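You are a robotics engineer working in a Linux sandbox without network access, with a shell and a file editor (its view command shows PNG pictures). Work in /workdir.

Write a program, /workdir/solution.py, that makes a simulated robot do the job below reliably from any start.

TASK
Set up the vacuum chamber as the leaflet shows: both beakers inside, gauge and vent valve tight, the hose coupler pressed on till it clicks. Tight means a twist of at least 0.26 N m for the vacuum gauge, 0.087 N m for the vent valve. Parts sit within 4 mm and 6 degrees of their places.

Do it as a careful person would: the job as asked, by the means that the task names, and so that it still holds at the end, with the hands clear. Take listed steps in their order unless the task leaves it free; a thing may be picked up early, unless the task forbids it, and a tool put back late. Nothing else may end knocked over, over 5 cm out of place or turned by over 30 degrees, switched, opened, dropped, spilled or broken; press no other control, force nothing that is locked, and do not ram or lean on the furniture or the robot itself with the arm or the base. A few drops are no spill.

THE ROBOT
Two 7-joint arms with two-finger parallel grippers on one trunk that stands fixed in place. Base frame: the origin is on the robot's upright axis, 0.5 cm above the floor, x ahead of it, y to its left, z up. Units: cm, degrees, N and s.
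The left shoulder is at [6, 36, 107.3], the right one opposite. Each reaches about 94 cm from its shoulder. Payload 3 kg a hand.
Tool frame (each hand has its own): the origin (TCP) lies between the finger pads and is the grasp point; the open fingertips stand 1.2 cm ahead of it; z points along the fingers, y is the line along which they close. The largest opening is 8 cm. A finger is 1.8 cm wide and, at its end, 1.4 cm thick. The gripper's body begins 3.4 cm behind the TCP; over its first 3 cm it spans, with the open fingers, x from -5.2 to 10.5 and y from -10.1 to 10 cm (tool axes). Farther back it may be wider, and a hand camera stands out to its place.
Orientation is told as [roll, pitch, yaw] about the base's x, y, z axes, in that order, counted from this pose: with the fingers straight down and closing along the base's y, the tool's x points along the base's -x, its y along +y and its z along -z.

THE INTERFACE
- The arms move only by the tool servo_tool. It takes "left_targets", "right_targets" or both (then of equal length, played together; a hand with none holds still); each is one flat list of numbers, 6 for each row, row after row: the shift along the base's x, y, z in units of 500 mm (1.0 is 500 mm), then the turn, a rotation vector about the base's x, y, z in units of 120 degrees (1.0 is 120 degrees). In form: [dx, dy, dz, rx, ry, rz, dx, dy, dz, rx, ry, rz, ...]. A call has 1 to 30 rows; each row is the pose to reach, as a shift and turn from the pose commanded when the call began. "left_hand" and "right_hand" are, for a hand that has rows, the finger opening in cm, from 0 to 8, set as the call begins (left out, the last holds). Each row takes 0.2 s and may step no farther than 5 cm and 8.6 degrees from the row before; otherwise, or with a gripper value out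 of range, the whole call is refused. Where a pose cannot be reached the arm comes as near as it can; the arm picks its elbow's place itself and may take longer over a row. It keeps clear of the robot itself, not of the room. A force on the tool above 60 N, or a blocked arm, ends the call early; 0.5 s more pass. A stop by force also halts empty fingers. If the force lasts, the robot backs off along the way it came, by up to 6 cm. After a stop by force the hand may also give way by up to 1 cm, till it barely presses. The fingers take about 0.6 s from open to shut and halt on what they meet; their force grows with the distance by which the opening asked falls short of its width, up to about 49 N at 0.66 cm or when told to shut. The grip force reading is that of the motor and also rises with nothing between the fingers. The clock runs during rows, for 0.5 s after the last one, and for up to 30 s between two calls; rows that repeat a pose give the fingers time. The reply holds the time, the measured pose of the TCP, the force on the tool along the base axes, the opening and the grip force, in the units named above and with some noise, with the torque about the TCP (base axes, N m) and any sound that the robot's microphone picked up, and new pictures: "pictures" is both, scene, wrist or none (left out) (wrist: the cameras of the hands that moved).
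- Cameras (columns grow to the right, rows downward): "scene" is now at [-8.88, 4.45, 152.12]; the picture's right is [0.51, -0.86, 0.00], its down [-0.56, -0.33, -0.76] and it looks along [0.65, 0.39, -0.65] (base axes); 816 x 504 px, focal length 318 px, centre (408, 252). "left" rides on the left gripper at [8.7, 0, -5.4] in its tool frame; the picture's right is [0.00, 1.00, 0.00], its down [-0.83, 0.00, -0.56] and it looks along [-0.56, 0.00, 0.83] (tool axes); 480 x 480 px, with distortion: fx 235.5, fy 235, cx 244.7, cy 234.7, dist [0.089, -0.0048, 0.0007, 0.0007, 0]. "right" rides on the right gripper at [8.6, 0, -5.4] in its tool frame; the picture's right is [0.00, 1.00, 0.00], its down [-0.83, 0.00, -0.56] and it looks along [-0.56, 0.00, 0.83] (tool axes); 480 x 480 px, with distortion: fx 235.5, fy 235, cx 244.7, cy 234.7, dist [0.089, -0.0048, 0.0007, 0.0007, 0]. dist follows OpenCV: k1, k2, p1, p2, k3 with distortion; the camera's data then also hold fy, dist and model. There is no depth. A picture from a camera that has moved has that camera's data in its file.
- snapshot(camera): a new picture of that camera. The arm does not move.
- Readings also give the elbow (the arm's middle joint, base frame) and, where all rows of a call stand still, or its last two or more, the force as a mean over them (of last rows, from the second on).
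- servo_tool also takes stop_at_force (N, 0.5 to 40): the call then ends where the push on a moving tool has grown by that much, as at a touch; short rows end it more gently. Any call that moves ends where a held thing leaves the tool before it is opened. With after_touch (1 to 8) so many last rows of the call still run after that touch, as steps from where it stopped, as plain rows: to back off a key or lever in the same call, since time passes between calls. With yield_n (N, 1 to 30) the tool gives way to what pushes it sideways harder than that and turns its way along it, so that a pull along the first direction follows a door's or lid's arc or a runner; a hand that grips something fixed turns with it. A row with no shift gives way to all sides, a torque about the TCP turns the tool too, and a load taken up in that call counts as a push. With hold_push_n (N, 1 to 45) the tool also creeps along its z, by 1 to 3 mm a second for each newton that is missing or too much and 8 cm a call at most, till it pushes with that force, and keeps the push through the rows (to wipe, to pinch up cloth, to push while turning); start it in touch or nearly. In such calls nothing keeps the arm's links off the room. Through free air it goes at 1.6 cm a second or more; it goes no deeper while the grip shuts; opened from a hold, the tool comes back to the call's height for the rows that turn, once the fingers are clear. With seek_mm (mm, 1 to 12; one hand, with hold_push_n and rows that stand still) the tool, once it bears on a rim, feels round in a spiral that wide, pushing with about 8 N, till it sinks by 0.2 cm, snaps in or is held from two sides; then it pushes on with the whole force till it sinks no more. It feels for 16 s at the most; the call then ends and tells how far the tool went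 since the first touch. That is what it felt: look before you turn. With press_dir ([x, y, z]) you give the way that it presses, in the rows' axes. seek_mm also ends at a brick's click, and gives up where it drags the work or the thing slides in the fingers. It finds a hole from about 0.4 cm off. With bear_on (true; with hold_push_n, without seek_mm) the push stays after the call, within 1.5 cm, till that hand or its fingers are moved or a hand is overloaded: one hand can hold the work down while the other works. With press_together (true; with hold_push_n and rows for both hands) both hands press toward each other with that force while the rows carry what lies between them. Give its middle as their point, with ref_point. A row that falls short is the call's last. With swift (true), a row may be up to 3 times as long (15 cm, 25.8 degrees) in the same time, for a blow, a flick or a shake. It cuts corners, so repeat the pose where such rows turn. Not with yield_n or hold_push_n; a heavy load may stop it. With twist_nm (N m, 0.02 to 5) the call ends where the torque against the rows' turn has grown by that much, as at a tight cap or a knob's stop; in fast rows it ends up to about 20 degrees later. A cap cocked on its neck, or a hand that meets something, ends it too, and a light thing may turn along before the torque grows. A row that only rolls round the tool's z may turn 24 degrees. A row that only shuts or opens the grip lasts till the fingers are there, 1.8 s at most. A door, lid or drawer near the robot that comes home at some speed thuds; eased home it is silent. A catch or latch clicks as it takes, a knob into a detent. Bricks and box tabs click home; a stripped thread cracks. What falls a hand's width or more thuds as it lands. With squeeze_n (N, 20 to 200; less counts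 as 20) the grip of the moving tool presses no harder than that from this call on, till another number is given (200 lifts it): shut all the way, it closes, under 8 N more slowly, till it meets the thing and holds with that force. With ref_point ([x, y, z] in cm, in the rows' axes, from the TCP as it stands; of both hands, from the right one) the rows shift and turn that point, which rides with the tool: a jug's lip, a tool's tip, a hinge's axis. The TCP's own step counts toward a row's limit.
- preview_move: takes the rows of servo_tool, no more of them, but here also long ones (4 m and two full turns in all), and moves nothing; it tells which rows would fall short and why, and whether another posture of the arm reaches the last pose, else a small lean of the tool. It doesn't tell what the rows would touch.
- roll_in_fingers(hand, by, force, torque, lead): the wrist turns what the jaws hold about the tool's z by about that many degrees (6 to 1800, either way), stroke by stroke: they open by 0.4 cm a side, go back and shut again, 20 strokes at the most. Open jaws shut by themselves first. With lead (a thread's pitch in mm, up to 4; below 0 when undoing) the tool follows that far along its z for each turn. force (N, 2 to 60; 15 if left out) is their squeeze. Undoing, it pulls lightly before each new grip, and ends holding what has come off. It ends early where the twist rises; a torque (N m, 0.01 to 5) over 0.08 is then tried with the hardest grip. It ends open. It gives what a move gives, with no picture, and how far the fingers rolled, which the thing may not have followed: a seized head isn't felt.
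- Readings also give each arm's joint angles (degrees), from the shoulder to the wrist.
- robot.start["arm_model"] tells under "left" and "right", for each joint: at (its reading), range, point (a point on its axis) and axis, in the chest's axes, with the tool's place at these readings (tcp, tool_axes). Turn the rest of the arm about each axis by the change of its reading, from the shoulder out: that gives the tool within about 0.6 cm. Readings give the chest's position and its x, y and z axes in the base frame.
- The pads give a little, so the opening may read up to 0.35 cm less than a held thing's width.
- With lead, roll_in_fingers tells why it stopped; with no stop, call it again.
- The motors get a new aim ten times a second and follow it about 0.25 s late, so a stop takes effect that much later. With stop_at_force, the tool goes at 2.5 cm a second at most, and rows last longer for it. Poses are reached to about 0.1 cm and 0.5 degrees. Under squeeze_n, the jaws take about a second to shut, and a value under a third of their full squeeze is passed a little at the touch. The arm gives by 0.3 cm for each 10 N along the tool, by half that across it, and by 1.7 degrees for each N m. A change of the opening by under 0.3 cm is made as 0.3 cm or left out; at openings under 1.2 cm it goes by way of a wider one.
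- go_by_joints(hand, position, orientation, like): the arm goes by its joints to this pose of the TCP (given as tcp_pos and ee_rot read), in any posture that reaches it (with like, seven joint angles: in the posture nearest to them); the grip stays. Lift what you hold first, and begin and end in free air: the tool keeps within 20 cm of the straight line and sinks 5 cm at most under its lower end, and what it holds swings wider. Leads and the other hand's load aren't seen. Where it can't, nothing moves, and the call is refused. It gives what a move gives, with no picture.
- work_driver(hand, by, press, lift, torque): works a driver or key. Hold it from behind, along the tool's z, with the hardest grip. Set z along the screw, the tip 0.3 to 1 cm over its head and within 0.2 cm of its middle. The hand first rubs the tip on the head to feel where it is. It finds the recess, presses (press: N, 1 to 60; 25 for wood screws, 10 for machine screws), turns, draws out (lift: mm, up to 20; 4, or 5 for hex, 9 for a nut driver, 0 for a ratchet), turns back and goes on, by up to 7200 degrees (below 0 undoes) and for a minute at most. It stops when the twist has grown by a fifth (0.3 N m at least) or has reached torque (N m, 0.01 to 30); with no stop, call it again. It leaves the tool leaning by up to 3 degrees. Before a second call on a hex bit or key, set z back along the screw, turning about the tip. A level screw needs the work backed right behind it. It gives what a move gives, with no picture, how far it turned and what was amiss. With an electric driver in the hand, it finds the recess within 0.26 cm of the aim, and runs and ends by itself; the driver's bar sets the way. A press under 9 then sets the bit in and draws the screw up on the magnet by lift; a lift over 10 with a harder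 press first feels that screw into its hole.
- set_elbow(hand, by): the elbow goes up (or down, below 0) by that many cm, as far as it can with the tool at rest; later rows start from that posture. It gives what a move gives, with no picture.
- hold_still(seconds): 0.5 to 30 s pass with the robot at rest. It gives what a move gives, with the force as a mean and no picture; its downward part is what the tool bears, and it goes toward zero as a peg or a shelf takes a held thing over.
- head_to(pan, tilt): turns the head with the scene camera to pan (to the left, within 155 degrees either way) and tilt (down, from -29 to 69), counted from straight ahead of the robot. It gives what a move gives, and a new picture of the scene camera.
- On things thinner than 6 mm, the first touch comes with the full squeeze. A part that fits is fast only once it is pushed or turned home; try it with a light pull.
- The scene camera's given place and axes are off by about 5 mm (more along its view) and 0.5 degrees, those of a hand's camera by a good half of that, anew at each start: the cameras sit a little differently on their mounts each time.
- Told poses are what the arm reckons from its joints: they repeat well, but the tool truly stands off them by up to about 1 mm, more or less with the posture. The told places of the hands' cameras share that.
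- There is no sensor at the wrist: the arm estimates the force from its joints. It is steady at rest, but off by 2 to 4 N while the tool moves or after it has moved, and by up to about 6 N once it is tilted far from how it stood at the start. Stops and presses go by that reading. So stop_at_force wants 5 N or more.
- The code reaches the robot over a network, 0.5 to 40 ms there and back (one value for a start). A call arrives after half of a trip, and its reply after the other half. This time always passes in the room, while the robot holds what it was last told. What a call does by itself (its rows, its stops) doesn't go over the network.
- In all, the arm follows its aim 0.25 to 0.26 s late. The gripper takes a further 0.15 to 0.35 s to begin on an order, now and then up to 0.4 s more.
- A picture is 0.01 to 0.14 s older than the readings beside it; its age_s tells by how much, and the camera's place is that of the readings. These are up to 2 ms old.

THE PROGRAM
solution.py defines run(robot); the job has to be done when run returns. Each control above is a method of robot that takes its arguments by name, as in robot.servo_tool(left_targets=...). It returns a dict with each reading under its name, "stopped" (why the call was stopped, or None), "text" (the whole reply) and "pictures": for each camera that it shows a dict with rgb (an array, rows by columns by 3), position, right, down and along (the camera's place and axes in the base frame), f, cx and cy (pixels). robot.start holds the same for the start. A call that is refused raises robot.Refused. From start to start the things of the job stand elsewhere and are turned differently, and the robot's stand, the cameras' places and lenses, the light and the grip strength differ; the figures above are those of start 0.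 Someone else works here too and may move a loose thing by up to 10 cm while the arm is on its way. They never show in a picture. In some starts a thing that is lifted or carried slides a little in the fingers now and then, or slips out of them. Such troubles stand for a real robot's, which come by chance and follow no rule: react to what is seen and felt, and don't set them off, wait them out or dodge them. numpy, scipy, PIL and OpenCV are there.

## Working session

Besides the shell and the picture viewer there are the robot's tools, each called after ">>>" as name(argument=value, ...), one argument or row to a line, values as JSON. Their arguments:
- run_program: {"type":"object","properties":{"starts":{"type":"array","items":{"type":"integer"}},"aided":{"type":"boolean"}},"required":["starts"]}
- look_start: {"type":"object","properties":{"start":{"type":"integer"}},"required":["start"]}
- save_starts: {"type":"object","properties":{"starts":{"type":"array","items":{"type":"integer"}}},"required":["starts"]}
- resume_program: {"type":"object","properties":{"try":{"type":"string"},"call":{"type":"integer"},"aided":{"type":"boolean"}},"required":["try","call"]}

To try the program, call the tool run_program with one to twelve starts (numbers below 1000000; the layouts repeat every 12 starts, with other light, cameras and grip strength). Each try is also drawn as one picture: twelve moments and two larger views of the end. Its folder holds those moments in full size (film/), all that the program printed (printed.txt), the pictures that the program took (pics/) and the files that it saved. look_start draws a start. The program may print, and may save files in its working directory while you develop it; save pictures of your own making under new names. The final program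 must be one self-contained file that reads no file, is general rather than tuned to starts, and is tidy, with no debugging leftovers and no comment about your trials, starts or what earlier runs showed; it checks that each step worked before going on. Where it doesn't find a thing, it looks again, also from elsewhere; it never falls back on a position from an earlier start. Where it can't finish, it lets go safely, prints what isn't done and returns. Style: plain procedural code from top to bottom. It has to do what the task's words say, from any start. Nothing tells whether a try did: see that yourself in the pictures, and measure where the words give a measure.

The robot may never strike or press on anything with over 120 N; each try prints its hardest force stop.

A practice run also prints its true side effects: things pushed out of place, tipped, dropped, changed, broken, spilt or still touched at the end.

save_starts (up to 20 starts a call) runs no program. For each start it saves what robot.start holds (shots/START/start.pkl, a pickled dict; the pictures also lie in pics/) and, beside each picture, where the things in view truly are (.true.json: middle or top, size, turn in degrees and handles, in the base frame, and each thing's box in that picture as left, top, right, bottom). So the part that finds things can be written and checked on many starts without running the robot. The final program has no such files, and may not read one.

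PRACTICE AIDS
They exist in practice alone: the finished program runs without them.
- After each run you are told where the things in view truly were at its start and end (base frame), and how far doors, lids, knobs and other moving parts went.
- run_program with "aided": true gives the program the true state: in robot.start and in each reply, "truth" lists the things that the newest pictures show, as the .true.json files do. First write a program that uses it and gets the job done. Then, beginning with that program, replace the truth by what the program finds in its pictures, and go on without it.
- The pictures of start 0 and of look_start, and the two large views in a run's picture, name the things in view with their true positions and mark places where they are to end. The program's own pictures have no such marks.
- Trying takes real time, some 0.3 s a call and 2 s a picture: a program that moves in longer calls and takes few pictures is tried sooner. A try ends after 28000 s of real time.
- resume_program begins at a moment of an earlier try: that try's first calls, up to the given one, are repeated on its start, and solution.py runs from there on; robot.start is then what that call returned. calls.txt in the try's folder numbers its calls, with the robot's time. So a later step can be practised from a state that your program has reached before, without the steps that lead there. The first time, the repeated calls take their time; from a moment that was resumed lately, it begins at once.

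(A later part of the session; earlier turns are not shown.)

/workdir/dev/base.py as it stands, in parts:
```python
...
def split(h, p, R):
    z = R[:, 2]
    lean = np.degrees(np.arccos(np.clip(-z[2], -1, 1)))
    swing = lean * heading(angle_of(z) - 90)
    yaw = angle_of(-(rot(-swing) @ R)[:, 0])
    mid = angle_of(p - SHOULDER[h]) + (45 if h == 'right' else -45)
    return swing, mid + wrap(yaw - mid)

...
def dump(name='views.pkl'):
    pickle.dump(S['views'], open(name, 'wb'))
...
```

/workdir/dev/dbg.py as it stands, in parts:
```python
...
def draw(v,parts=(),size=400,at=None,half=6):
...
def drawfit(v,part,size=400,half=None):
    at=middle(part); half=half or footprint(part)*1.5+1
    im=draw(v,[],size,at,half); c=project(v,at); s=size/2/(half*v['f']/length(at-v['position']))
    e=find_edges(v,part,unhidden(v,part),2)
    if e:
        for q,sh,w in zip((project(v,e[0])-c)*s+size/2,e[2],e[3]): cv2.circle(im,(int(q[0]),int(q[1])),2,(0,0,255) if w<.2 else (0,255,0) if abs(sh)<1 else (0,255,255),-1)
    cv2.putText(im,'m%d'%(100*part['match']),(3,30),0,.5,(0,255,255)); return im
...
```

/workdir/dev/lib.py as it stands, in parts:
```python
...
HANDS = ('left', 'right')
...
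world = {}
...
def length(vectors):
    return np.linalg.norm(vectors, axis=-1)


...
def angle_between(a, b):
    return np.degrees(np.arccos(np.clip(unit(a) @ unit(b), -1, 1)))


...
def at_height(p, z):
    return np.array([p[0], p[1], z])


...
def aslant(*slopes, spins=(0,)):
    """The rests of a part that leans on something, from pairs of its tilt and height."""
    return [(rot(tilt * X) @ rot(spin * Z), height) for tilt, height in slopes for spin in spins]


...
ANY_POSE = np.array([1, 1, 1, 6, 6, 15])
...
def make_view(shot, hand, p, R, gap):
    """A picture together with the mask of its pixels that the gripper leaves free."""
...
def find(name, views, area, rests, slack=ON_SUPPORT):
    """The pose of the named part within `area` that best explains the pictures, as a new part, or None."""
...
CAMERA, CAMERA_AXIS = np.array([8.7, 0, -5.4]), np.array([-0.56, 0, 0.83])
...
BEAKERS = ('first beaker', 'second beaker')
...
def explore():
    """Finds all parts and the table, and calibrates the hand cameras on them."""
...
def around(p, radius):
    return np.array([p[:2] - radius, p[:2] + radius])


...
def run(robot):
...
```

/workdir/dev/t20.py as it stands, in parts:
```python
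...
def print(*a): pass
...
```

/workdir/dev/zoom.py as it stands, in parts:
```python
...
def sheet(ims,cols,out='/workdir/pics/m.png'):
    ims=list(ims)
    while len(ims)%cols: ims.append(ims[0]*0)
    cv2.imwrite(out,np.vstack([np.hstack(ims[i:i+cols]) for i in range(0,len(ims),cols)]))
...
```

>>> run_program(
  starts=[204,1405,2606,3807,5008,6209,7410,8611,9812,11013,12214,13415],
)

```text
start 204: the program ran to its end; ended at 1174 s after 502 calls; force stops 0; side effects: none; picture: runs/036_start204/film.png
truly, at the start (base frame, cm): vacuum pot middle [78.7, 37.2, 78.7], turned 113.0 degrees; cup carrier middle [56.3, 40.8, 78.0], turned 91.0 degrees; silicone beaker middle [67.0, 54.8, 77.5], turned -79.0 degrees; silicone beaker middle [75.3, 60.6, 77.5], turned 159.0 degrees; rim gasket middle [52.8, 68.3, 74.3], turned 10.0 degrees; chamber lid middle [65.8, 10.9, 76.5], turned -72.0 degrees; vacuum gauge middle [60.4, -15.2, 74.6], turned -43.0 degrees; vent valve middle [59.1, -5.9, 75.0], turned -41.0 degrees; hose coupler middle [72.4, -17.8, 77.5], turned -85.0 degrees; fittings holder middle [71.2, -11.1, 75.3], turned -85.0 degrees
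truly, at the end (base frame, cm): vacuum pot middle [61.0, 33.3, 78.7], turned 115.0 degrees; cup carrier middle [61.2, 33.4, 78.5], turned 92.0 degrees; silicone beaker middle [61.2, 38.0, 78.5], turned -78.0 degrees; silicone beaker middle [61.5, 28.7, 78.5], turned 161.0 degrees; rim gasket middle [60.9, 33.4, 83.8], turned 10.0 degrees; chamber lid middle [60.8, 33.4, 87.0], turned -89.0 degrees; vacuum gauge middle [60.8, 33.4, 90.4], turned -31.0 degrees; vent valve middle [60.7, 39.4, 89.2], turned 103.0 degrees; hose coupler middle [61.5, 27.4, 90.2], turned -89.0 degrees
The chamber is set up.

start 1405: the program ran to its end; ended at 1327 s after 600 calls; force stops 0; side effects: none; picture: runs/036_start1405/film.png
truly, at the start (base frame, cm): vacuum pot middle [87.6, 8.5, 78.7], turned -82.0 degrees; cup carrier middle [64.9, 11.3, 78.0], turned 13.0 degrees; silicone beaker middle [74.2, 27.2, 77.5], turned -54.0 degrees; silicone beaker middle [81.8, 44.0, 77.5], turned 178.0 degrees; rim gasket middle [65.9, 42.9, 74.3], turned -78.0 degrees; chamber lid middle [70.3, -8.5, 76.5], turned -83.0 degrees; vacuum gauge middle [77.9, -39.8, 74.6], turned -21.0 degrees; vent valve middle [65.9, -24.6, 75.0], turned 81.0 degrees; hose coupler middle [76.5, -34.2, 77.5], turned -87.0 degrees; fittings holder middle [75.6, -27.4, 75.3], turned -87.0 degrees
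truly, at the end (base frame, cm): vacuum pot middle [67.2, 13.5, 78.7], turned -78.0 degrees; cup carrier middle [67.4, 13.4, 78.5], turned -86.0 degrees; silicone beaker middle [67.8, 8.7, 78.5], turned -39.0 degrees; silicone beaker middle [67.1, 17.9, 78.5], turned 178.0 degrees; rim gasket middle [67.1, 13.5, 83.8], turned -79.0 degrees; chamber lid middle [67.1, 13.6, 87.0], turned -85.0 degrees; vacuum gauge middle [67.1, 13.6, 90.5], turned -21.0 degrees; vent valve middle [66.6, 19.6, 89.2], turned 99.0 degrees; hose coupler middle [68.1, 7.3, 90.2], turned -122.0 degrees
The chamber is set up.

start 2606: the program ran to its end; ended at 1522 s after 643 calls; force stops 0; side effects: none; picture: runs/036_start2606/film.png
truly, at the start (base frame, cm): vacuum pot middle [86.8, 5.8, 79.6], turned -93.0 degrees; cup carrier middle [61.1, 15.4, 78.9], turned -173.0 degrees; silicone beaker middle [78.5, 22.0, 78.4], turned -22.0 degrees; silicone beaker middle [69.7, 35.7, 78.4], turned 14.0 degrees; rim gasket middle [65.7, 50.4, 75.2], turned 99.0 degrees; chamber lid middle [70.1, -10.8, 77.4], turned -79.0 degrees; vacuum gauge middle [66.0, -28.0, 75.5], turned 12.0 degrees; vent valve middle [79.0, -47.4, 75.9], turned 80.0 degrees; hose coupler middle [78.1, -36.4, 78.4], turned -71.0 degrees; fittings holder middle [75.7, -30.1, 76.2], turned -73.0 degrees
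truly, at the end (base frame, cm): vacuum pot middle [64.3, 15.6, 79.6], turned -100.0 degrees; cup carrier middle [64.1, 15.8, 79.4], turned 86.0 degrees; silicone beaker middle [63.9, 11.1, 79.4], turned 20.0 degrees; silicone beaker middle [64.5, 20.5, 79.4], turned 11.0 degrees; rim gasket middle [64.3, 15.6, 84.7], turned 95.0 degrees; chamber lid middle [64.1, 15.7, 87.9], turned -97.0 degrees; vacuum gauge middle [64.1, 15.7, 91.3], turned -169.0 degrees; vent valve middle [64.9, 21.6, 90.1], turned 164.0 degrees; hose coupler middle [63.9, 9.9, 91.1], turned -76.0 degrees
Trying again: the pot has moved
Trying again: the first beaker slipped out of the fingers
Trying again: a pose was out of reach
The chamber is set up.

start 3807: the program ran to its end; ended at 1254 s after 548 calls; force stops 0; side effects: none; picture: runs/036_start3807/film.png
truly, at the start (base frame, cm): vacuum pot middle [85.7, 3.6, 78.5], turned -84.0 degrees; cup carrier middle [63.2, 20.4, 77.8], turned 90.0 degrees; silicone beaker middle [85.2, 38.6, 77.3], turned 4.0 degrees; silicone beaker middle [81.5, 21.6, 77.3], turned -98.0 degrees; rim gasket middle [57.1, 45.8, 74.1], turned 85.0 degrees; chamber lid middle [67.0, -8.8, 76.3], turned -81.0 degrees; vacuum gauge middle [64.3, -27.2, 74.4], turned 157.0 degrees; vent valve middle [69.7, -44.4, 74.8], turned -66.0 degrees; hose coupler middle [74.8, -38.5, 77.3], turned -77.0 degrees; fittings holder middle [72.6, -32.0, 75.1], turned -77.0 degrees
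truly, at the end (base frame, cm): vacuum pot middle [64.2, 13.1, 78.5], turned -82.0 degrees; cup carrier middle [64.5, 13.0, 78.3], turned 92.0 degrees; silicone beaker middle [64.8, 8.4, 78.3], turned -69.0 degrees; silicone beaker middle [64.5, 17.5, 78.3], turned -97.0 degrees; rim gasket middle [64.2, 13.1, 83.6], turned 85.0 degrees; chamber lid middle [64.3, 13.2, 86.8], turned -89.0 degrees; vacuum gauge middle [64.3, 13.2, 90.3], turned -152.0 degrees; vent valve middle [64.1, 19.2, 89.0], turned 98.0 degrees; hose coupler middle [64.9, 7.0, 90.0], turned -107.0 degrees
The chamber is set up.

start 5008: the program ran to its end; ended at 1296 s after 556 calls; force stops 0; side effects: none; picture: runs/036_start5008/film.png
truly, at the start (base frame, cm): vacuum pot middle [83.3, 18.9, 79.5], turned -173.0 degrees; cup carrier middle [63.6, 21.4, 78.7], turned -85.0 degrees; silicone beaker middle [69.9, 7.7, 78.2], turned 150.0 degrees; silicone beaker middle [82.5, 36.1, 78.2], turned 42.0 degrees; rim gasket middle [62.8, 46.3, 75.0], turned -79.0 degrees; chamber lid middle [72.2, -8.7, 77.2], turned -80.0 degrees; vacuum gauge middle [61.8, -34.9, 75.3], turned 113.0 degrees; vent valve middle [68.1, -44.6, 75.7], turned -169.0 degrees; hose coupler middle [68.7, -38.9, 78.2], turned -86.0 degrees; fittings holder middle [67.7, -32.1, 76.0], turned -86.0 degrees
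truly, at the end (base frame, cm): vacuum pot middle [64.3, 21.0, 79.5], turned -173.0 degrees; cup carrier middle [64.4, 21.0, 79.2], turned -90.0 degrees; silicone beaker middle [64.6, 16.5, 79.2], turned 150.0 degrees; silicone beaker middle [64.5, 25.6, 79.2], turned -3.0 degrees; rim gasket middle [64.3, 21.0, 84.5], turned -79.0 degrees; chamber lid middle [64.4, 20.9, 87.7], turned -90.0 degrees; vacuum gauge middle [64.4, 20.9, 91.2], turned 88.0 degrees; vent valve middle [64.4, 26.9, 89.9], turned 99.0 degrees; hose coupler middle [64.9, 14.6, 90.9], turned -123.0 degrees
The chamber is set up.

start 6209: the program ran to its end; ended at 1240 s after 527 calls; force stops 0; side effects: none; picture: runs/036_start6209/film.png
truly, at the start (base frame, cm): vacuum pot middle [86.5, 2.0, 79.3], turned -77.0 degrees; cup carrier middle [65.3, 15.0, 78.6], turned -97.0 degrees; silicone beaker middle [60.4, 28.9, 78.1], turned -101.0 degrees; silicone beaker middle [82.1, 18.1, 78.1], turned 33.0 degrees; rim gasket middle [60.8, 45.4, 74.9], turned 76.0 degrees; chamber lid middle [65.4, -11.2, 77.1], turned -92.0 degrees; vacuum gauge middle [54.5, -24.5, 75.2], turned 148.0 degrees; vent valve middle [57.6, -45.6, 75.6], turned 16.0 degrees; hose coupler middle [66.0, -41.8, 78.1], turned -96.0 degrees; fittings holder middle [66.2, -35.0, 75.9], turned -96.0 degrees
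truly, at the end (base frame, cm): vacuum pot middle [65.3, 11.1, 79.3], turned -74.0 degrees; cup carrier middle [65.5, 10.9, 79.1], turned 94.0 degrees; silicone beaker middle [65.9, 6.4, 79.1], turned -101.0 degrees; silicone beaker middle [65.3, 15.5, 79.1], turned 78.0 degrees; rim gasket middle [65.3, 11.0, 84.4], turned 76.0 degrees; chamber lid middle [65.2, 11.0, 87.6], turned -86.0 degrees; vacuum gauge middle [65.2, 11.0, 91.1], turned 74.0 degrees; vent valve middle [64.8, 16.9, 89.8], turned 101.0 degrees; hose coupler middle [66.1, 4.7, 90.8], turned -123.0 degrees
The chamber is set up.

start 7410: the program ran to its end; ended at 509 s after 195 calls; force stops 0; side effects: none; picture: runs/036_start7410/film.png
truly, at the start (base frame, cm): vacuum pot middle [86.4, -1.4, 79.3], turned -98.0 degrees; cup carrier middle [65.8, 22.8, 78.5], turned -100.0 degrees; silicone beaker middle [71.6, 4.9, 78.1], turned 20.0 degrees; silicone beaker middle [84.7, 18.3, 78.1], turned 56.0 degrees; rim gasket middle [72.3, 44.4, 74.8], turned 1.0 degrees; chamber lid middle [64.8, -10.6, 77.0], turned -88.0 degrees; vacuum gauge middle [62.0, -36.5, 75.1], turned -158.0 degrees; vent valve middle [55.9, -29.5, 75.5], turned -126.0 degrees; hose coupler middle [67.6, -42.6, 78.0], turned -89.0 degrees; fittings holder middle [66.9, -35.8, 75.8], turned -88.0 degrees
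truly, at the end (base frame, cm): vacuum pot middle [76.2, 6.9, 79.3], turned -98.0 degrees; cup carrier middle [64.4, 14.2, 82.9], turned -111.0 degrees; silicone beaker middle [72.0, 43.9, 78.1], turned 7.0 degrees; silicone beaker middle [84.7, 18.3, 78.1], turned 56.0 degrees; rim gasket middle [72.3, 44.4, 74.8], turned 1.0 degrees; chamber lid middle [64.8, -10.6, 77.0], turned -88.0 degrees; vacuum gauge middle [62.0, -36.5, 75.1], turned -158.0 degrees; vent valve middle [55.9, -29.5, 75.5], turned -126.0 degrees; hose coupler middle [67.6, -42.6, 78.0], turned -89.0 degrees
Trying again: the second beaker has moved
Trying again: the carrier slipped out of the fingers
Stopped: the carrier was not found. Not done: carrier, first beaker, second beaker, gasket, lid, gauge, valve, coupler

start 8611: the program ran to its end; ended at 1257 s after 551 calls; force stops 0; side effects: none; picture: runs/036_start8611/film.png
truly, at the start (base frame, cm): vacuum pot middle [84.3, 12.4, 79.6], turned 1.0 degrees; cup carrier middle [62.2, 13.6, 78.8], turned 163.0 degrees; silicone beaker middle [82.9, 27.6, 78.3], turned -54.0 degrees; silicone beaker middle [81.4, 48.7, 78.3], turned -37.0 degrees; rim gasket middle [62.6, 40.1, 75.1], turned -77.0 degrees; chamber lid middle [67.0, -13.6, 77.3], turned -84.0 degrees; vacuum gauge middle [71.3, -47.6, 75.4], turned -154.0 degrees; vent valve middle [63.1, -32.9, 75.8], turned 66.0 degrees; hose coupler middle [71.8, -39.8, 78.3], turned -89.0 degrees; fittings holder middle [71.1, -33.0, 76.1], turned -89.0 degrees
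truly, at the end (base frame, cm): vacuum pot middle [66.2, 8.6, 79.6], turned -5.0 degrees; cup carrier middle [66.5, 8.6, 79.3], turned 86.0 degrees; silicone beaker middle [66.2, 3.9, 79.3], turned -115.0 degrees; silicone beaker middle [66.9, 13.2, 79.3], turned -37.0 degrees; rim gasket middle [66.1, 8.6, 84.6], turned -78.0 degrees; chamber lid middle [66.2, 8.8, 87.8], turned -95.0 degrees; vacuum gauge middle [66.2, 8.8, 91.3], turned -150.0 degrees; vent valve middle [66.7, 14.7, 90.0], turned 65.0 degrees; hose coupler middle [66.2, 2.6, 91.0], turned -105.0 degrees
The chamber is set up.

start 9812: the program ran to its end; ended at 1234 s after 519 calls; force stops 0; side effects: none; picture: runs/036_start9812/film.png
truly, at the start (base frame, cm): vacuum pot middle [85.1, 28.2, 78.5], turned 14.0 degrees; cup carrier middle [63.6, 29.9, 77.8], turned -96.0 degrees; silicone beaker middle [89.3, 46.3, 77.3], turned -96.0 degrees; silicone beaker middle [81.4, 49.7, 77.3], turned -174.0 degrees; rim gasket middle [64.3, 55.9, 74.1], turned 109.0 degrees; chamber lid middle [75.0, 2.5, 76.3], turned -84.0 degrees; vacuum gauge middle [58.1, -22.6, 74.4], turned 4.0 degrees; vent valve middle [60.2, -14.1, 74.8], turned 29.0 degrees; hose coupler middle [70.9, -27.4, 77.3], turned -88.0 degrees; fittings holder middle [70.1, -20.6, 75.1], turned -88.0 degrees; vacuum hose middle [95.3, -11.6, 74.6]
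truly, at the end (base frame, cm): vacuum pot middle [66.1, 22.0, 78.5], turned 13.0 degrees; cup carrier middle [66.3, 22.0, 78.3], turned -92.0 degrees; silicone beaker middle [66.5, 26.5, 78.3], turned -171.0 degrees; silicone beaker middle [66.2, 17.4, 78.3], turned 141.0 degrees; rim gasket middle [66.1, 22.0, 83.6], turned 108.0 degrees; chamber lid middle [66.1, 22.0, 86.8], turned -92.0 degrees; vacuum gauge middle [66.1, 22.0, 90.3], turned 180.0 degrees; vent valve middle [66.3, 28.0, 89.0], turned 90.0 degrees; hose coupler middle [66.5, 16.1, 90.0], turned -74.0 degrees
The chamber is set up.

start 11013: the program ran to its end; ended at 1269 s after 549 calls; force stops 0; side effects: none; picture: runs/036_start11013/film.png
truly, at the start (base frame, cm): vacuum pot middle [84.6, -2.1, 78.3], turned -87.0 degrees; cup carrier middle [64.7, 15.4, 77.6], turned -98.0 degrees; silicone beaker middle [62.3, 1.1, 77.1], turned 105.0 degrees; silicone beaker middle [81.7, 14.1, 77.1], turned 118.0 degrees; rim gasket middle [79.9, 36.5, 73.9], turned 97.0 degrees; chamber lid middle [61.6, -17.1, 76.1], turned -94.0 degrees; vacuum gauge middle [53.4, -32.1, 74.2], turned -14.0 degrees; vent valve middle [61.7, -54.4, 74.6], turned 85.0 degrees; hose coupler middle [59.7, -47.6, 77.1], turned -100.0 degrees; fittings holder middle [60.3, -40.8, 74.9], turned -100.0 degrees
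truly, at the end (base frame, cm): vacuum pot middle [68.1, 6.0, 78.3], turned -84.0 degrees; cup carrier middle [68.3, 6.0, 78.1], turned -87.0 degrees; silicone beaker middle [68.8, 1.4, 78.1], turned -180.0 degrees; silicone beaker middle [68.2, 10.5, 78.1], turned 148.0 degrees; rim gasket middle [68.1, 5.9, 83.4], turned 97.0 degrees; chamber lid middle [68.0, 5.9, 86.6], turned -86.0 degrees; vacuum gauge middle [68.0, 5.9, 90.0], turned -30.0 degrees; vent valve middle [67.5, 11.9, 88.8], turned 165.0 degrees; hose coupler middle [68.9, -0.3, 89.8], turned -120.0 degrees; fittings holder middle [60.3, -40.8, 74.9], turned -100.0 degrees
The chamber is set up.

start 12214: the program ran to its end; ended at 1323 s after 587 calls; force stops 0; side effects: none; picture: runs/036_start12214/film.png
truly, at the start (base frame, cm): vacuum pot middle [79.3, 33.0, 79.7], turned -49.0 degrees; cup carrier middle [54.9, 41.6, 79.0], turned -74.0 degrees; silicone beaker middle [68.0, 49.0, 78.5], turned -55.0 degrees; silicone beaker middle [81.3, 50.6, 78.5], turned -15.0 degrees; rim gasket middle [55.2, 69.8, 75.3], turned 62.0 degrees; chamber lid middle [62.7, 8.4, 77.5], turned -77.0 degrees; vacuum gauge middle [81.1, 15.3, 75.6], turned -159.0 degrees; vent valve middle [73.3, -21.2, 76.0], turned 172.0 degrees; hose coupler middle [71.3, -16.4, 78.5], turned -78.0 degrees; fittings holder middle [69.3, -9.9, 76.3], turned -78.0 degrees
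truly, at the end (base frame, cm): vacuum pot middle [60.3, 31.4, 79.7], turned -47.0 degrees; cup carrier middle [60.5, 31.4, 79.5], turned -88.0 degrees; silicone beaker middle [60.5, 36.0, 79.5], turned -54.0 degrees; silicone beaker middle [60.8, 26.9, 79.5], turned -8.0 degrees; rim gasket middle [60.3, 31.3, 84.8], turned 62.0 degrees; chamber lid middle [60.2, 31.2, 88.0], turned -88.0 degrees; vacuum gauge middle [60.2, 31.2, 91.5], turned 29.0 degrees; vent valve middle [60.1, 37.2, 90.2], turned 98.0 degrees; hose coupler middle [60.9, 25.4, 91.2], turned -75.0 degrees
Trying again: the gauge did not go into its place
The chamber is set up.

start 13415: the program ran to its end; ended at 1303 s after 577 calls; force stops 0; side effects: none; picture: runs/036_start13415/film.png
truly, at the start (base frame, cm): vacuum pot middle [85.6, 8.5, 80.0], turned 179.0 degrees; cup carrier middle [60.6, 22.8, 79.3], turned 80.0 degrees; silicone beaker middle [84.0, 55.3, 78.8], turned -88.0 degrees; silicone beaker middle [83.6, 26.3, 78.8], turned -115.0 degrees; rim gasket middle [61.4, 53.7, 75.6], turned 115.0 degrees; chamber lid middle [64.4, -2.5, 77.8], turned -86.0 degrees; vacuum gauge middle [75.2, -41.3, 75.9], turned -124.0 degrees; vent valve middle [58.5, -29.0, 76.3], turned -48.0 degrees; hose coupler middle [68.5, -37.1, 78.8], turned -82.0 degrees; fittings holder middle [67.0, -30.4, 76.6], turned -82.0 degrees
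truly, at the end (base frame, cm): vacuum pot middle [65.2, 19.1, 80.0], turned 177.0 degrees; cup carrier middle [65.2, 19.1, 79.8], turned 91.0 degrees; silicone beaker middle [65.3, 14.4, 79.8], turned -177.0 degrees; silicone beaker middle [65.0, 23.7, 79.8], turned -71.0 degrees; rim gasket middle [65.3, 19.0, 85.1], turned 115.0 degrees; chamber lid middle [65.2, 19.0, 88.3], turned -88.0 degrees; vacuum gauge middle [65.2, 19.0, 91.7], turned 75.0 degrees; vent valve middle [65.0, 25.0, 90.5], turned 89.0 degrees; hose coupler middle [65.9, 12.7, 91.5], turned -121.0 degrees
The chamber is set up.
```

View /workdir/runs/036_start7410/film.png

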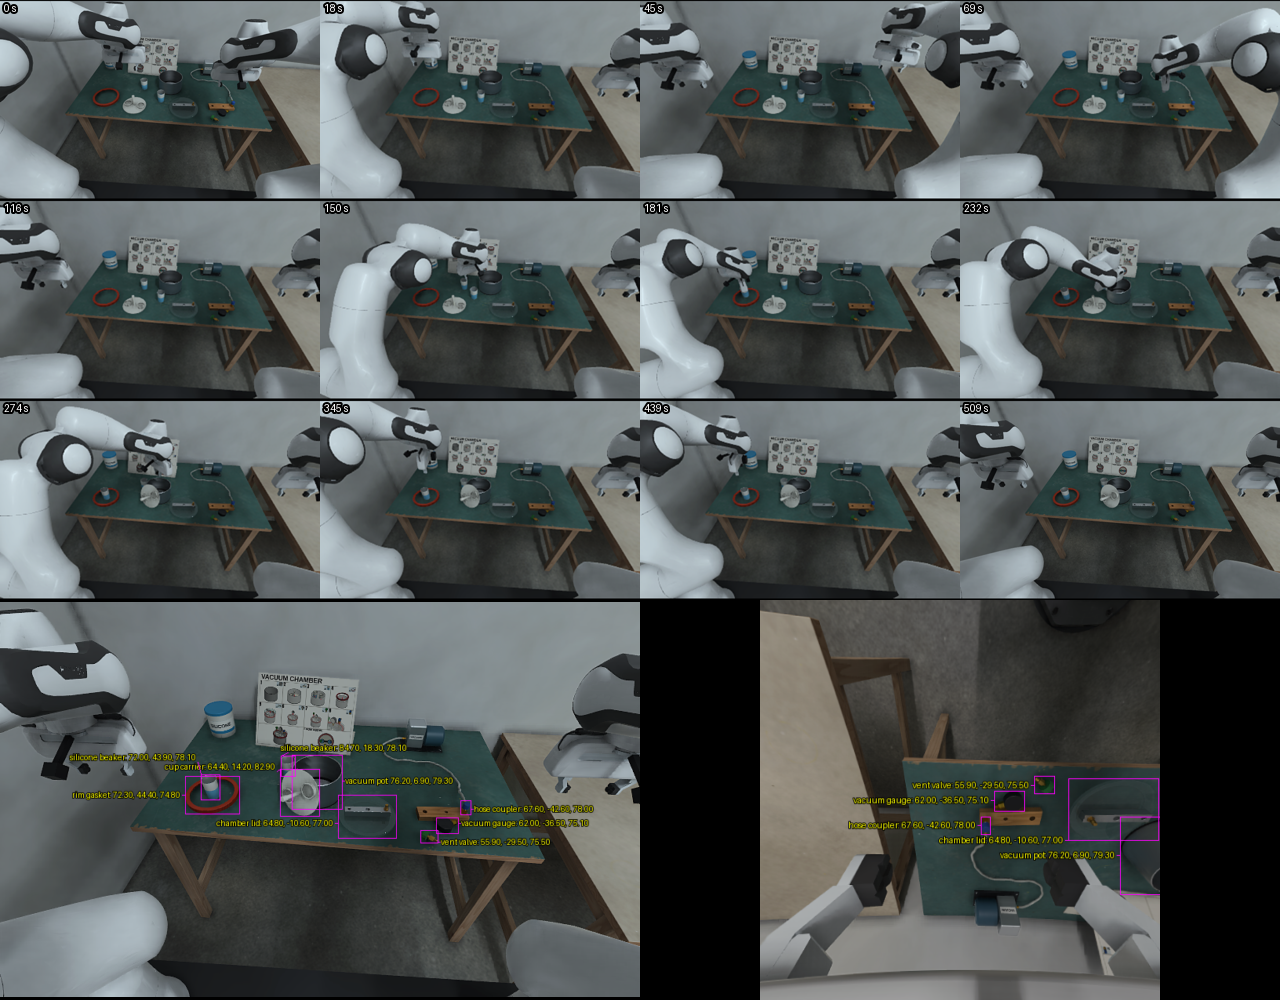

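```bash
cd /workdir/runs/036_start7410; ls pics | head -200 | tr '\n' ' '; grep -n -i "left the tool" calls.txt | cut -c1-250; sed -n 95,125p calls.txt | cut -c1-200
```

```text
000_left.json 000_left.png 000_right.json 000_right.png 000_scene.json 000_scene.png 003_left.json 003_left.png 006_left.json 006_left.png 009_left.json 009_left.png 011_left.json 011_left.png 016_left.json 016_left.png 018_left.json 018_left.png 023_left.json 023_left.png 027_right.json 027_right.png 029_right.json 029_right.png 032_right.json 032_right.png 035_right.json 035_right.png 039_right.json 039_right.png 041_right.json 041_right.png 046_right.json 046_right.png 050_left.json 050_left.png 053_left.json 053_left.png 058_left.json 058_left.png 063_left.json 063_left.png 065_left.json 065_left.png 068_left.json 068_left.png 070_left.json 070_left.png 075_left.json 075_left.png 082_left.json 082_left.png 093_right.json 093_right.png 095_right.json 095_right.png 102_left.json 102_left.png 112_left.json 112_left.png 114_left.json 114_left.png 116_left.json 116_left.png 119_left.json 119_left.png 124_left.json 124_left.png 133_left.json 133_left.png 135_left.json 135_left.png 138_left.json 138_left.png 141_left.json 141_left.png 144_left.json 144_left.png 147_left.json 147_left.png 150_left.json 150_left.png 152_left.json 152_left.png 156_left.json 156_left.png 159_left.json 159_left.png 162_left.json 162_left.png 166_right.json 166_right.png 169_right.json 169_right.png 172_right.json 172_right.png 174_right.json 174_right.png 178_right.json 178_right.png 181_right.json 181_right.png 184_right.json 184_right.png 188_left.json 188_left.png 191_left.json 191_left.png 194_left.json 194_left.png 196_left.json 196_left.png 200_left.json 200_left.png 203_left.json 203_left.png 206_left.json 206_left.png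 209_right.json 209_right.png 213_right.json 213_right.png 216_right.json 216_right.png 218_right.json 218_right.png 221_right.json 221_right.png 224_right.json 224_right.png 228_right.json 228_right.png 95 250.9 s preview_move
96 252.8 s servo_tool
97 258.9 s servo_tool
98 259.8 s servo_tool
99 262.4 s servo_tool
100 265.6 s servo_tool
101 267.1 s servo_tool
102 270.3 s servo_tool
103 272.2 s servo_tool
104 273.8 s servo_tool
105 277.4 s servo_tool
106 278.3 s servo_tool
107 282.3 s servo_tool
108 283.3 s servo_tool
109 293.1 s servo_tool
110 294.1 s servo_tool
111 298.7 s servo_tool
112 299.5 s servo_tool
113 300.4 s servo_tool
114 326.3 s servo_tool
115 327.3 s servo_tool
116 329.9 s servo_tool
117 330.6 s servo_tool
118 331.6 s servo_tool
119 335.2 s servo_tool
120 336.0 s servo_tool
121 336.9 s servo_tool
122 340.5 s servo_tool
123 341.5 s servo_tool
124 345.3 s servo_tool
125 347.5 s servo_tool
```

```bash
cd /workdir/dev; cat state.py; cat smoke.py; cat sol/c_vision.py; cat ../runs/036_start7410/pics/133_left.json
```

```text
# state.py run:start view  -> appends the saved world to solution.py
from dbg import *
import base64,zlib
r=raw(sys.argv[1])[int(sys.argv[2])]; print('call',r['call'])
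open('/workdir/solution.py','a').write("\n_STATE=%r\n"%base64.b64encode(zlib.compress(r['world'])))
# fake robot: ideal arm, pictures from a saved run (nearest pose); runs till it diverges
from dbg import *
import traceback
run_='021:74'; V=raw(run_)
class R:
    class Refused(Exception): pass
    def __init__(s):
        s.P={'left':(np.array([47.8,46,104.4]),DOWN),'right':(np.array([40.8,-4.8,107.4]),DOWN)}; s.g={'left':8,'right':8}; s.n=0; s.k=0; s.start=s.rep()
    def rep(s):
        r=dict(stopped=None,text='',time=0,pictures={})
        for h in HANDS:
            r.update({h+'_tcp_pos':s.P[h][0],h+'_ee_rot':Rotation.from_matrix(s.P[h][1]@DOWN.T).as_euler('xyz',degrees=True),h+'_ft_force':[0,0,0],h+'_ft_torque':[0,0,0],h+'_finger_gap':s.g[h],h+'_joint angles':[0]*7})
        return r
    def preview_move(s,**k): return dict(text='')
    def servo_tool(s,**k):
        s.n+=1
        if s.n>120: raise KeyboardInterrupt
        h='left' if 'left_targets' in k else 'right'; t=np.array(k[h+'_targets'][-6:])
        s.P[h]=(s.P[h][0]+50*t[:3],rot(120*t[3:])@s.P[h][1]); s.g[h]=max(k.get(h+'_hand',s.g[h]),1.8); r=s.rep()
        if k.get('pictures'):
            d=dict(V[min(s.k,len(V)-1)]); s.k+=1; d['rgb']=cv2.imdecode(d['png'],1); r['pictures'][h]=d
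        return r
try: run(R())
except KeyboardInterrupt: print('ok',list(world['parts']),world['installed'])
# ---------------------------------------------------------------- measuring in pictures

# How far a fit may shift and turn a part: in upright axes, and for a part in the fingers in the tool's axes.
ON_SUPPORT = np.array([1, 1, 0.02, 0.2, 0.2, 15])
NEAR_SUPPORT = np.array([1, 1, 0.2, 0.2, 0.2, 15])
TOUCH_UP = np.array([0.4, 0.4, 0.04, 0.2, 0.2, 3])
ANY_HEIGHT = np.array([1, 1, 1, 0.2, 0.2, 15])
ANY_POSE = np.array([1, 1, 1, 6, 6, 15])
FIRM = np.array([0.02, 0.03, 0.02, 0.15, 0.1, 0.15])
SLID = np.array([0.3, 0.03, 0.3, 0.5, 0.2, 0.5])
SWUNG = np.array([0.3, 0.08, 0.05, 0.2, 0.3, 4])
TIPPED = np.array([0.3, 0.03, 0.3, 2, 1.5, 2])

CELL = 0.33
TABLE_AREA = np.array([[42, -72], [102, 90]])


def camera(view):
    """A picture's eye and axes, corrected for how the camera sits on its mount."""
    error = world['mount'][view['hand']]
    axes = np.array([view['right'], view['down'], view['along']]).T
    return view['position'] + axes @ error[:3], axes @ rot(error[3:])


def project(view, points):
    eye, axes = camera(view)
    local = (points - eye) @ axes
    depth = np.maximum(local[..., 2], 0.01)
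    x, y = np.clip(local[..., 0] / depth, -2, 2), np.clip(local[..., 1] / depth, -2, 2)
    k1, k2, p1, p2 = view.get('dist', np.zeros(4))[:4]
    r2 = x * x + y * y
    gain = 1 + r2 * (k1 + k2 * r2)
    u = x * gain + 2 * p1 * x * y + p2 * (r2 + 2 * x * x)
    v = y * gain + 2 * p2 * x * y + p1 * (r2 + 2 * y * y)
    return np.stack([u * view['f'] + view['cx'], v * view.get('fy', view['f']) + view['cy']], -1)


def make_view(shot, hand, p, R, gap):
    """A picture together with the mask of its pixels that the gripper leaves free."""
    image = cv2.GaussianBlur(shot['rgb'].astype(np.float32), (0, 0), 0.6)
    held = {name: dict(world['parts'][name]) for name in (world['load'] or ())[:1]}
    view = dict(shot, hand=hand, p=p, R=R, gap=gap, held=held, image=image, contrast=18 * np.sqrt(image + 5))
    free = np.pad(np.ones(np.subtract(shot['rgb'].shape[:2], 2), np.uint8), 1)
    sections = [(1.0, (-0.1, 1.1), 1.2), (1.1, (-0.1, 1.9), -1.0), (1.4, (0.3, 3.5), -3.6)]
    solids = [[(x, side * (gap / 2 + y), z) for width, across, z in ends for x in (-width, width) for y in across]
              for side in (-1, 1) for ends in (sections[:2], sections[1:])]
    solids.append([(x, y, -3.3) for x in (-9, 2.5) for y in (-8, 0, 8)])
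    for corners in solids:
        pixels = np.round(project(view, p + np.array(corners) @ R.T)).astype(np.int32)
        cv2.fillConvexPoly(free, cv2.convexHull(pixels), 0)
    view['free'] = cv2.erode(free, np.ones((7, 7), np.uint8))
    return view


def sample(image, pixels):
    return cv2.remap(image, pixels.astype(np.float32), None, cv2.INTER_CUBIC, borderMode=cv2.BORDER_REPLICATE)


def in_sight(view, pixels):
    last = np.subtract(view['free'].shape[::-1], 1)
    columns, rows = np.moveaxis(np.clip(np.round(pixels), 0, last).astype(int), -1, 0)
    return view['free'][rows, columns] > 0


def outline_in(view, part):
    """A part's outline in the base frame, as the picture should show it."""
    eye = (camera(view)[0] - part['p']) @ part['R'] / world['scale']
    points, along, inward, colour, seen = SHAPES[part['kind']]['outline'](eye)
    R = part['R'].T
    return part['p'] + world['scale'] * points @ R, along @ R, inward @ R, colour, seen


def unhidden(view, part):
    """Which points of a part's outline no other part covers."""
    points = outline_in(view, part)[0]
    sight = camera(view)[0] - points
    sight /= length(sight)[:, None]
    clear = np.ones(len(points), bool)
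    for name, other in {**world['parts'], **view['held']}.items():
        if name != part['name'] and apart(other['p'], part['p']) < 28:
            offsets = body(other, see_through=False)[None] - points[:, None]
            ahead = np.einsum('ijk,ik->ij', offsets, sight)
            clear &= ~np.any((ahead > 1.3) & (length(offsets) ** 2 - ahead ** 2 < 0.7 ** 2), 1)
    return clear


def find_edges(view, part, clear, reach):
    """Seeks the picture's edges within `reach` steps across the outline. A step is a pixel, but 0.07 cm at least.

    Gives the points, their shift in steps per cm of movement, the shifts that are wanted and their weights.
    """
    points, along, inward, colour, seen = outline_in(view, part)
    nudged = project(view, points + 0.01 * np.stack(np.broadcast_arrays(0 * points, along, inward, X, Y, Z)))
    pixels, moved = nudged[0], (nudged[1:] - nudged[0]) / 0.01
    keep = seen & clear & in_sight(view, pixels) & (length(moved[0]) > 0.5)
    if keep.sum() < 5:
        return None
    points, colour, pixels, moved = points[keep], colour[keep], pixels[keep], moved[:, keep]
    step = np.maximum(0.07 * view['f'] / length(points - view['position']), 1)[:, None]
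    tangent = moved[0] / length(moved[0])[:, None]
    normal = tangent[:, ::-1] * [1, -1]
    normal *= np.where(np.sum(normal * moved[1], 1) < 0, -1, 1)[:, None]
    offsets = np.arange(-reach - 1.5, reach + 1.51, 0.5)
    profile = 0
    for aside in (-2, -1, 0, 1, 2):
        grid = pixels[:, None] + step[:, None] * (offsets[:, None] * normal[:, None] + aside * tangent[:, None])
        profile = profile + sample(view['contrast'], grid) / 5
    slope = profile[:, 4:] - profile[:, :-4]
    slope = np.where(colour.any(1)[:, None], np.sum(slope * colour[:, None], 2), length(slope) - 1.5)
    before, peak, after, offsets = slope[:, :-2], slope[:, 1:-1], slope[:, 2:], offsets[3:-3]
    merit = np.where((peak >= before) & (peak > after), peak, 0) * np.exp(-(offsets / reach) ** 2)
    best = np.arange(len(points)), np.argmax(merit, 1)
    bend = np.minimum(before[best] - 2 * peak[best] + after[best], -1e-6)
    weight = np.clip((peak[best] - 2) / 10, 0, 1) * (merit[best] > 0)
    miss = np.where(weight > 0, offsets[best[1]] + 0.25 * (before[best] - after[best]) / bend, 0)
    return points, np.sum(moved[2:] * normal, 2).T / step, miss, weight


def pose_gains(points, gain, pivot, axes):
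    """How far the edges move for a cm along each of these axes and for a degree about it."""
    return np.hstack([gain @ axes, np.radians(np.cross(points - pivot, gain)) @ axes])


def fit(parts, views, slack=ON_SUPPORT, reaches=(6, 4, 3, 2), frame=None, calibrate=False):
    """Moves the parts till their outlines lie on the pictures' edges.

    slack tells how far they may shift along and turn about the axes of the pose `frame`, or upright axes at their
    foot. With calibrate, the cameras' mounts and the parts' scale are fitted too. Each part is given `match`, the
    share of its outline that was found.
    """
    frames = [frame or (part['p'], LEVEL) for part in parts]
    shared = np.array([0.3, 0.3, 0.3, 0.4, 0.4, 0.4] * 2 + [0.03]) * (1 if calibrate else 1e-6)
    prior = np.concatenate([slack] * len(parts) + [shared]) ** -2.0
    first = 6 * len(parts)
    pairs = [(i, view, unhidden(view, part)) for i, part in enumerate(parts) for view in views]
    total = np.zeros(len(prior))
    for reach in reaches:
        rows = []
        for i, view, clear in pairs:
            edges = find_edges(view, parts[i], clear, reach)
            if edges is None:
                continue
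            points, gain, miss, weight = edges
            mount = first + 6 * HANDS.index(view['hand'])
            jacobian = np.zeros((len(points), len(prior)))
            jacobian[:, 6 * i:6 * i + 6] = pose_gains(points, gain, *frames[i])
            jacobian[:, mount:mount + 6] = -pose_gains(points, gain, *camera(view))
            jacobian[:, -1] = np.sum((points - parts[i]['p']) * gain, 1)
            rows.append((jacobian, miss, weight, np.full(len(points), i)))
        if not rows:
            for part in parts:
                part['match'] = 0.0
            return
        jacobian, miss, weight, owner = join(*rows)
        step = np.zeros(len(prior))
        for softness in (0.6, 0.4, 0.25, 0.25):
            trust = weight / (1 + ((miss - jacobian @ step) / (softness * reach)) ** 2) ** 2
            step = np.linalg.solve(jacobian.T @ (jacobian * trust[:, None]) + np.diag(prior),
                                   jacobian.T @ (trust * miss) - prior * total)
        total += step
        for part, (pivot, turned), change in zip(parts, frames, step[:first].reshape(-1, 6)):
            turn = rot(turned @ change[3:])
            part['p'], part['R'] = pivot + turn @ (part['p'] - pivot) + turned @ change[:3], turn @ part['R']
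        for hand, change in zip(HANDS, step[first:-1].reshape(2, 6)):
            world['mount'][hand] += change
        world['scale'] *= 1 + step[-1]
    found = (np.abs(miss - jacobian @ step) < 1) * np.minimum(1, 3 * weight)
    for i, part in enumerate(parts):
        part['match'] = found[owner == i].sum() / (np.sum(owner == i) + 6)


# ---------------------------------------------------------------- finding parts

def hues(pixels):
    """Log lightness, warmth and greenness."""
    mix = np.array([[1 / 3, 1, -0.5], [1 / 3, 0, 1], [1 / 3, -1, -0.5]], np.float32)
    return np.log(10 + np.maximum(pixels, 0)) @ mix


def finger_grey(view):
    spots = (1.2, -1.6), (1.5, -2.2), (1.8, -2.6)
    points = np.array([(1.0, side * (view['gap'] / 2 + y), z) for side in (-1, 1) for y, z in spots])
    return hues(sample(view['image'], project(view, view['p'] + points[None] @ view['R'].T)))[0]


def map_places(area, height):
    x, y = np.meshgrid(*[np.arange(low, high, CELL) for low, high in area.T], indexing='ij')
    return np.stack([x, y, np.full(x.shape, height)], -1)


def merged(views, places, measure):
    """A measure of each place's hues, averaged over the pictures that show the place."""
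    total, weights = np.zeros(places.shape[:2]), np.full(places.shape[:2], 0.01)
    for view in views:
        pixels = project(view, places)
        sight = camera(view)[0] - places
        weight = in_sight(view, pixels) * (sight[..., 2] / length(sight)) ** 3
        total += weight * measure(hues(sample(view['image'], pixels)) - world['grey'][view['hand']])
        weights += weight
    return (total / weights).astype(np.float32)


def colour_map(views, places, colour):
    """How well each place has the colour."""
    centre, spread = COLOURS[colour]
    return merged(views, places, lambda hue: (1 + length((hue - centre) / spread) ** 2 / 4) ** -3)


def patch_kernel(points, radius):
    """Weighs a patch of a map against a band around it."""
    span = int((length(points[:, :2]).max() + radius + 1.6) / CELL)
    cells = np.stack(np.mgrid[-span:span + 1, -span:span + 1], -1) * CELL
    outside = cKDTree(points[:, :2]).query(cells)[0] - radius
    patch, band = outside < 0, (outside > 0.25) & (outside < min(0.6 + radius, 1.5))
    return (patch / patch.sum() - 0.7 * band / band.sum()).astype(np.float32)


def likely_poses(kind, R0, height, views, area, taken):
    """The poses at `height`, turned from R0 about the upright, in which the paint agrees best with the pictures."""
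    yaws, scores = np.arange(0, 360, 15), []
    for points, radius, colour in SHAPES[kind]['paint']:
        points = world['scale'] * np.array(points) @ R0.T
        if points.mean(0) @ R0[:, 1] * R0[2, 1] > -0.5:
            levels, score = np.round((points[:, 2] - points[:, 2].mean()) / 2.5), 0
            for layer in [points[levels == level] for level in np.unique(levels)]:
                likeness = colour_map(views, map_places(area, height + layer[:, 2].mean()), colour)
                kernels = [patch_kernel(layer @ rot(yaw * Z).T, radius) * len(layer) / len(points) for yaw in yaws]
                score = score + np.array([cv2.filter2D(likeness, -1, kernel) for kernel in kernels])
            scores.append(score)
    scores = np.exp(np.log(np.maximum(scores, 0.01)).mean(0))
    places, best, turn = map_places(area, height), scores.max(0), scores.argmax(0)
    for place in taken:
        best[apart(places, place) < 3] = 0
    poses, least = [], 0.35 * best.max()
    while len(poses) < 5 and best.max() > least:
        cell = np.unravel_index(np.argmax(best), best.shape)
        poses.append((places[cell], rot(yaws[turn[cell]] * Z) @ R0, best[cell]))
        best[apart(places, places[cell]) < 3] = 0
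    return poses


def best_views(views, p, count=4):
    views = [view for view in views if in_sight(view, project(view, p))]
    return sorted(views, key=lambda view: length(view['position'] - p) + apart(view['position'], p))[:count]


def best_fit(part, views, slack):
    """A copy of the part, fitted to the pictures from where it is."""
    trials = [dict(part, R=part['R'] @ rot(spin * Z)) for spin in SHAPES[part['kind']].get('spins', [0])]
    for count, trial in enumerate(trials, 1):
        fit([trial], views, slack, (8, 6, 4, 3, 2))
        if trial['match'] > 0.75:
            break
    return max(trials[:count], key=lambda trial: trial['match'] + 0.04 * (trial is trials[0]))


def twins_of(name):
    return [part for other, part in world['parts'].items() if part['kind'] == name.split()[-1] and other != name]


def find(name, views, area, rests, slack=ON_SUPPORT):
    """The pose of the named part within `area` that best explains the pictures, as a new part, or None."""
    kind, twins = name.split()[-1], twins_of(name)
    poses, best, best_merit = [], None, 0.0
    for R0, height in rests:
        height = world['table'] + height * world['scale']
        poses += likely_poses(kind, R0, height, views, area, [twin['p'] for twin in twins])
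    for p, R, paint in sorted(poses, key=lambda pose: -pose[2])[:30]:
        trial = dict(name=name, kind=kind, p=p, R=R)
        trial = best_fit(trial, best_views(views, middle(trial)), slack)
        merit = trial['match'] * paint ** 0.25
        if merit > best_merit and all(length(middle(trial) - middle(twin)) > 4 for twin in twins):
            best, best_merit = trial, merit
    return best


def map_table(views):
    """The outline of the green table top."""
    places = map_places(TABLE_AREA, world['table'])
    parts = np.concatenate([body(part) for part in world['parts'].values()])
    from_parts = cKDTree(parts[:, :2]).query(places[..., :2])[0]
    tint = merged(views, places, lambda hue: hue[..., 2] - hue[..., 1] / 2)
    bare = tint > 0.55 * np.median(tint[(from_parts > 3) & (from_parts < 6)])
    bare = cv2.morphologyEx(bare.astype(np.uint8), cv2.MORPH_OPEN, np.ones((9, 9), np.uint8))
    patches = cv2.connectedComponents(bare)[1]
    top = np.isin(patches, patches[(from_parts < 4) & (bare > 0)]) | (from_parts < CELL)
    columns, rows = cv2.convexHull(cv2.findNonZero(top.astype(np.uint8)))[:, 0].T
    world['edge'] = places[rows, columns, :2].astype(np.float32)


def trace_hose(views):
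    """Follows the hose from the coupler to where it has left the parts behind."""
    coupler = world['parts']['coupler']
    start, hose = coupler['p'] + coupler['R'] @ (2.2 * Y + 3.07 * Z), []
    direction = coupler['R'][:, 1]
    for _ in range(12):
        turns = [(turn, sag) for turn in range(-24, 25, 8) for sag in (-0.8, -0.4, 0, 0.2)]
        ends = np.array([start + 2 * rot(turn * Z) @ direction + sag * Z for turn, sag in turns])
        ends[:, 2] = np.maximum(ends[:, 2], world['table'] + 0.4)
        stretches = np.linspace(start, ends, 5)[1:]
        best = np.argmax(colour_map(views, stretches, 'white').mean(0) - 0.002 * np.abs(turns).sum(1))
        hose.append(stretches[:, best])
        start, direction = ends[best], rot(turns[best][0] * Z) @ direction
    world['hose'] = hose


def inside_table(p):
    """How far a place lies within the table's edge."""
    return cv2.pointPolygonTest(world['edge'], (float(p[0]), float(p[1])), True)


{"position": [66.3, 14.96, 118.85], "right": [0.9864, 0.1645, -0.0035], "down": [0.1377, -0.8143, 0.5638], "along": [0.0899, -0.5566, -0.8259], "f": 235.5, "cx": 244.7, "cy": 234.7, "fy": 235.0, "dist": [0.089, -0.0048, 0.0007, 0.0007, 0], "model": "radial", "age_s": 0.046}
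```

```bash
cd /workdir/dev; cat > rp.py <<'E'
# views from a run's own pictures
from dbg import *
import json,os
CAM=np.array([[0,1,0],[-.83,0,-.56],[-.56,0,.83]]).T; CAM/=length(CAM.T)
def shots(run):
    d=glob.glob('/workdir/runs/%s_start%s'%tuple(run.split(':')))[0]
    return [f for f in sorted(glob.glob(d+'/pics/*.png')) if not os.path.basename(f).startswith('000')]
def load(f,gap=8.0):
    j={k:(np.array(v) if isinstance(v,list) else v) for k,v in json.load(open(f[:-3]+'json')).items()}; j['rgb']=cv2.imread(f)[:,:,::-1].copy()
    R=np.array([j['right'],j['down'],j['along']]).T@CAM.T; p=j['position']-R@CAMERA
    v=make_view(j,'left' if 'left' in os.path.basename(f) else 'right',p,R,gap); v['index']=int(os.path.basename(f)[:3]); v['run']=''; return v
def boot(run):
    global survey
    c='/tmp/boot_%s.pkl'%run; F=shots(run)
    if os.path.exists(c): world.update(pickle.load(open(c,'rb'))); return F
    world.update(parts={}, installed=[], turned={}, clicked=False, load=None, riders={}, hand='left', table=74.0, scale=1.0, grey={}, hose=[], blocked=[], awkward=[], failed=[],mount={hand: np.zeros(6) for hand in HANDS})
    import dbg; dbg.survey=lambda a=0:[load(f) for f in F[:14]]
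    explore(); pickle.dump(world,open(c,'wb')); return F
E
cat > t22.py <<'E'
from rp import *
F=boot('036:7410'); P=world['parts']
P['pot']['p']=at_height(np.array([76.2,6.9]),P['pot']['p'][2])
b=min(BEAKERS,key=lambda n:P[n]['p'][1]); P[b]['p']=at_height(np.array([72,43.9]),P[b]['p'][2])
V={v['index']:v for v in map(load,F[14:])}
print(world['table'],list(V))
views=[V[i] for i in (133,135,138,141)]
area=around(np.array([66,15.]),20)
res=[]
for tilt,h in ((45,5.8),(60,7),(66,7.3),(72,7.6),(80,7.9)):
  for vs in (views[:2],views):
    t=find('carrier',vs,area,aslant((tilt,h)),ANY_POSE); print(tilt,len(vs),t['p']+t['R']@(4.5*Z),angle_between(t['R'][:,2],Z),t['match']); res.append(t)
t=max(res,key=lambda t:t['match'])
sheet([draw(v,[t],400) for v in views]+[drawfit(v,t) for v in views],4)
E
time python3 t22.py
```

```text
74.03387765395347 [50, 53, 58, 63, 65, 68, 70, 75, 82, 93, 95, 102, 112, 114, 116, 119, 124, 133, 135, 138, 141, 144, 147, 150, 152, 156, 159, 162, 166, 169, 172, 174, 178, 181, 184, 188, 191, 194, 196, 200, 203, 206, 209, 213, 216, 218, 221, 224, 228]
45 2 [69.15 13.33 83.98] 41.75917820739127 0.3209323649441755
45 4 [68.97 10.79 82.7 ] 41.27173282196222 0.3027735583390508
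60 2 [67.96  9.05 82.71] 62.92410570651497 0.32847721428871157
60 4 [69.53 12.53 81.47] 64.383271659463 0.3102376492018552
66 2 [69.01 11.88 83.79] 63.6992742042204 0.3313197095992717
66 4 [66.55  9.33 83.23] 64.93024794148596 0.2729418226388784
72 2 [68.96  9.12 84.37] 71.06664865854455 0.3097590193510055
72 4 [68.49  9.51 83.52] 70.57917493902906 0.28807885359727803
80 2 [68.67  8.55 83.56] 79.35984032837911 0.3274827676191926
80 4 [68.17 11.07 82.51] 80.78543443327037 0.3058860604969535
real	0m54.260s
user	0m54.686s
sys	0m0.600s
```

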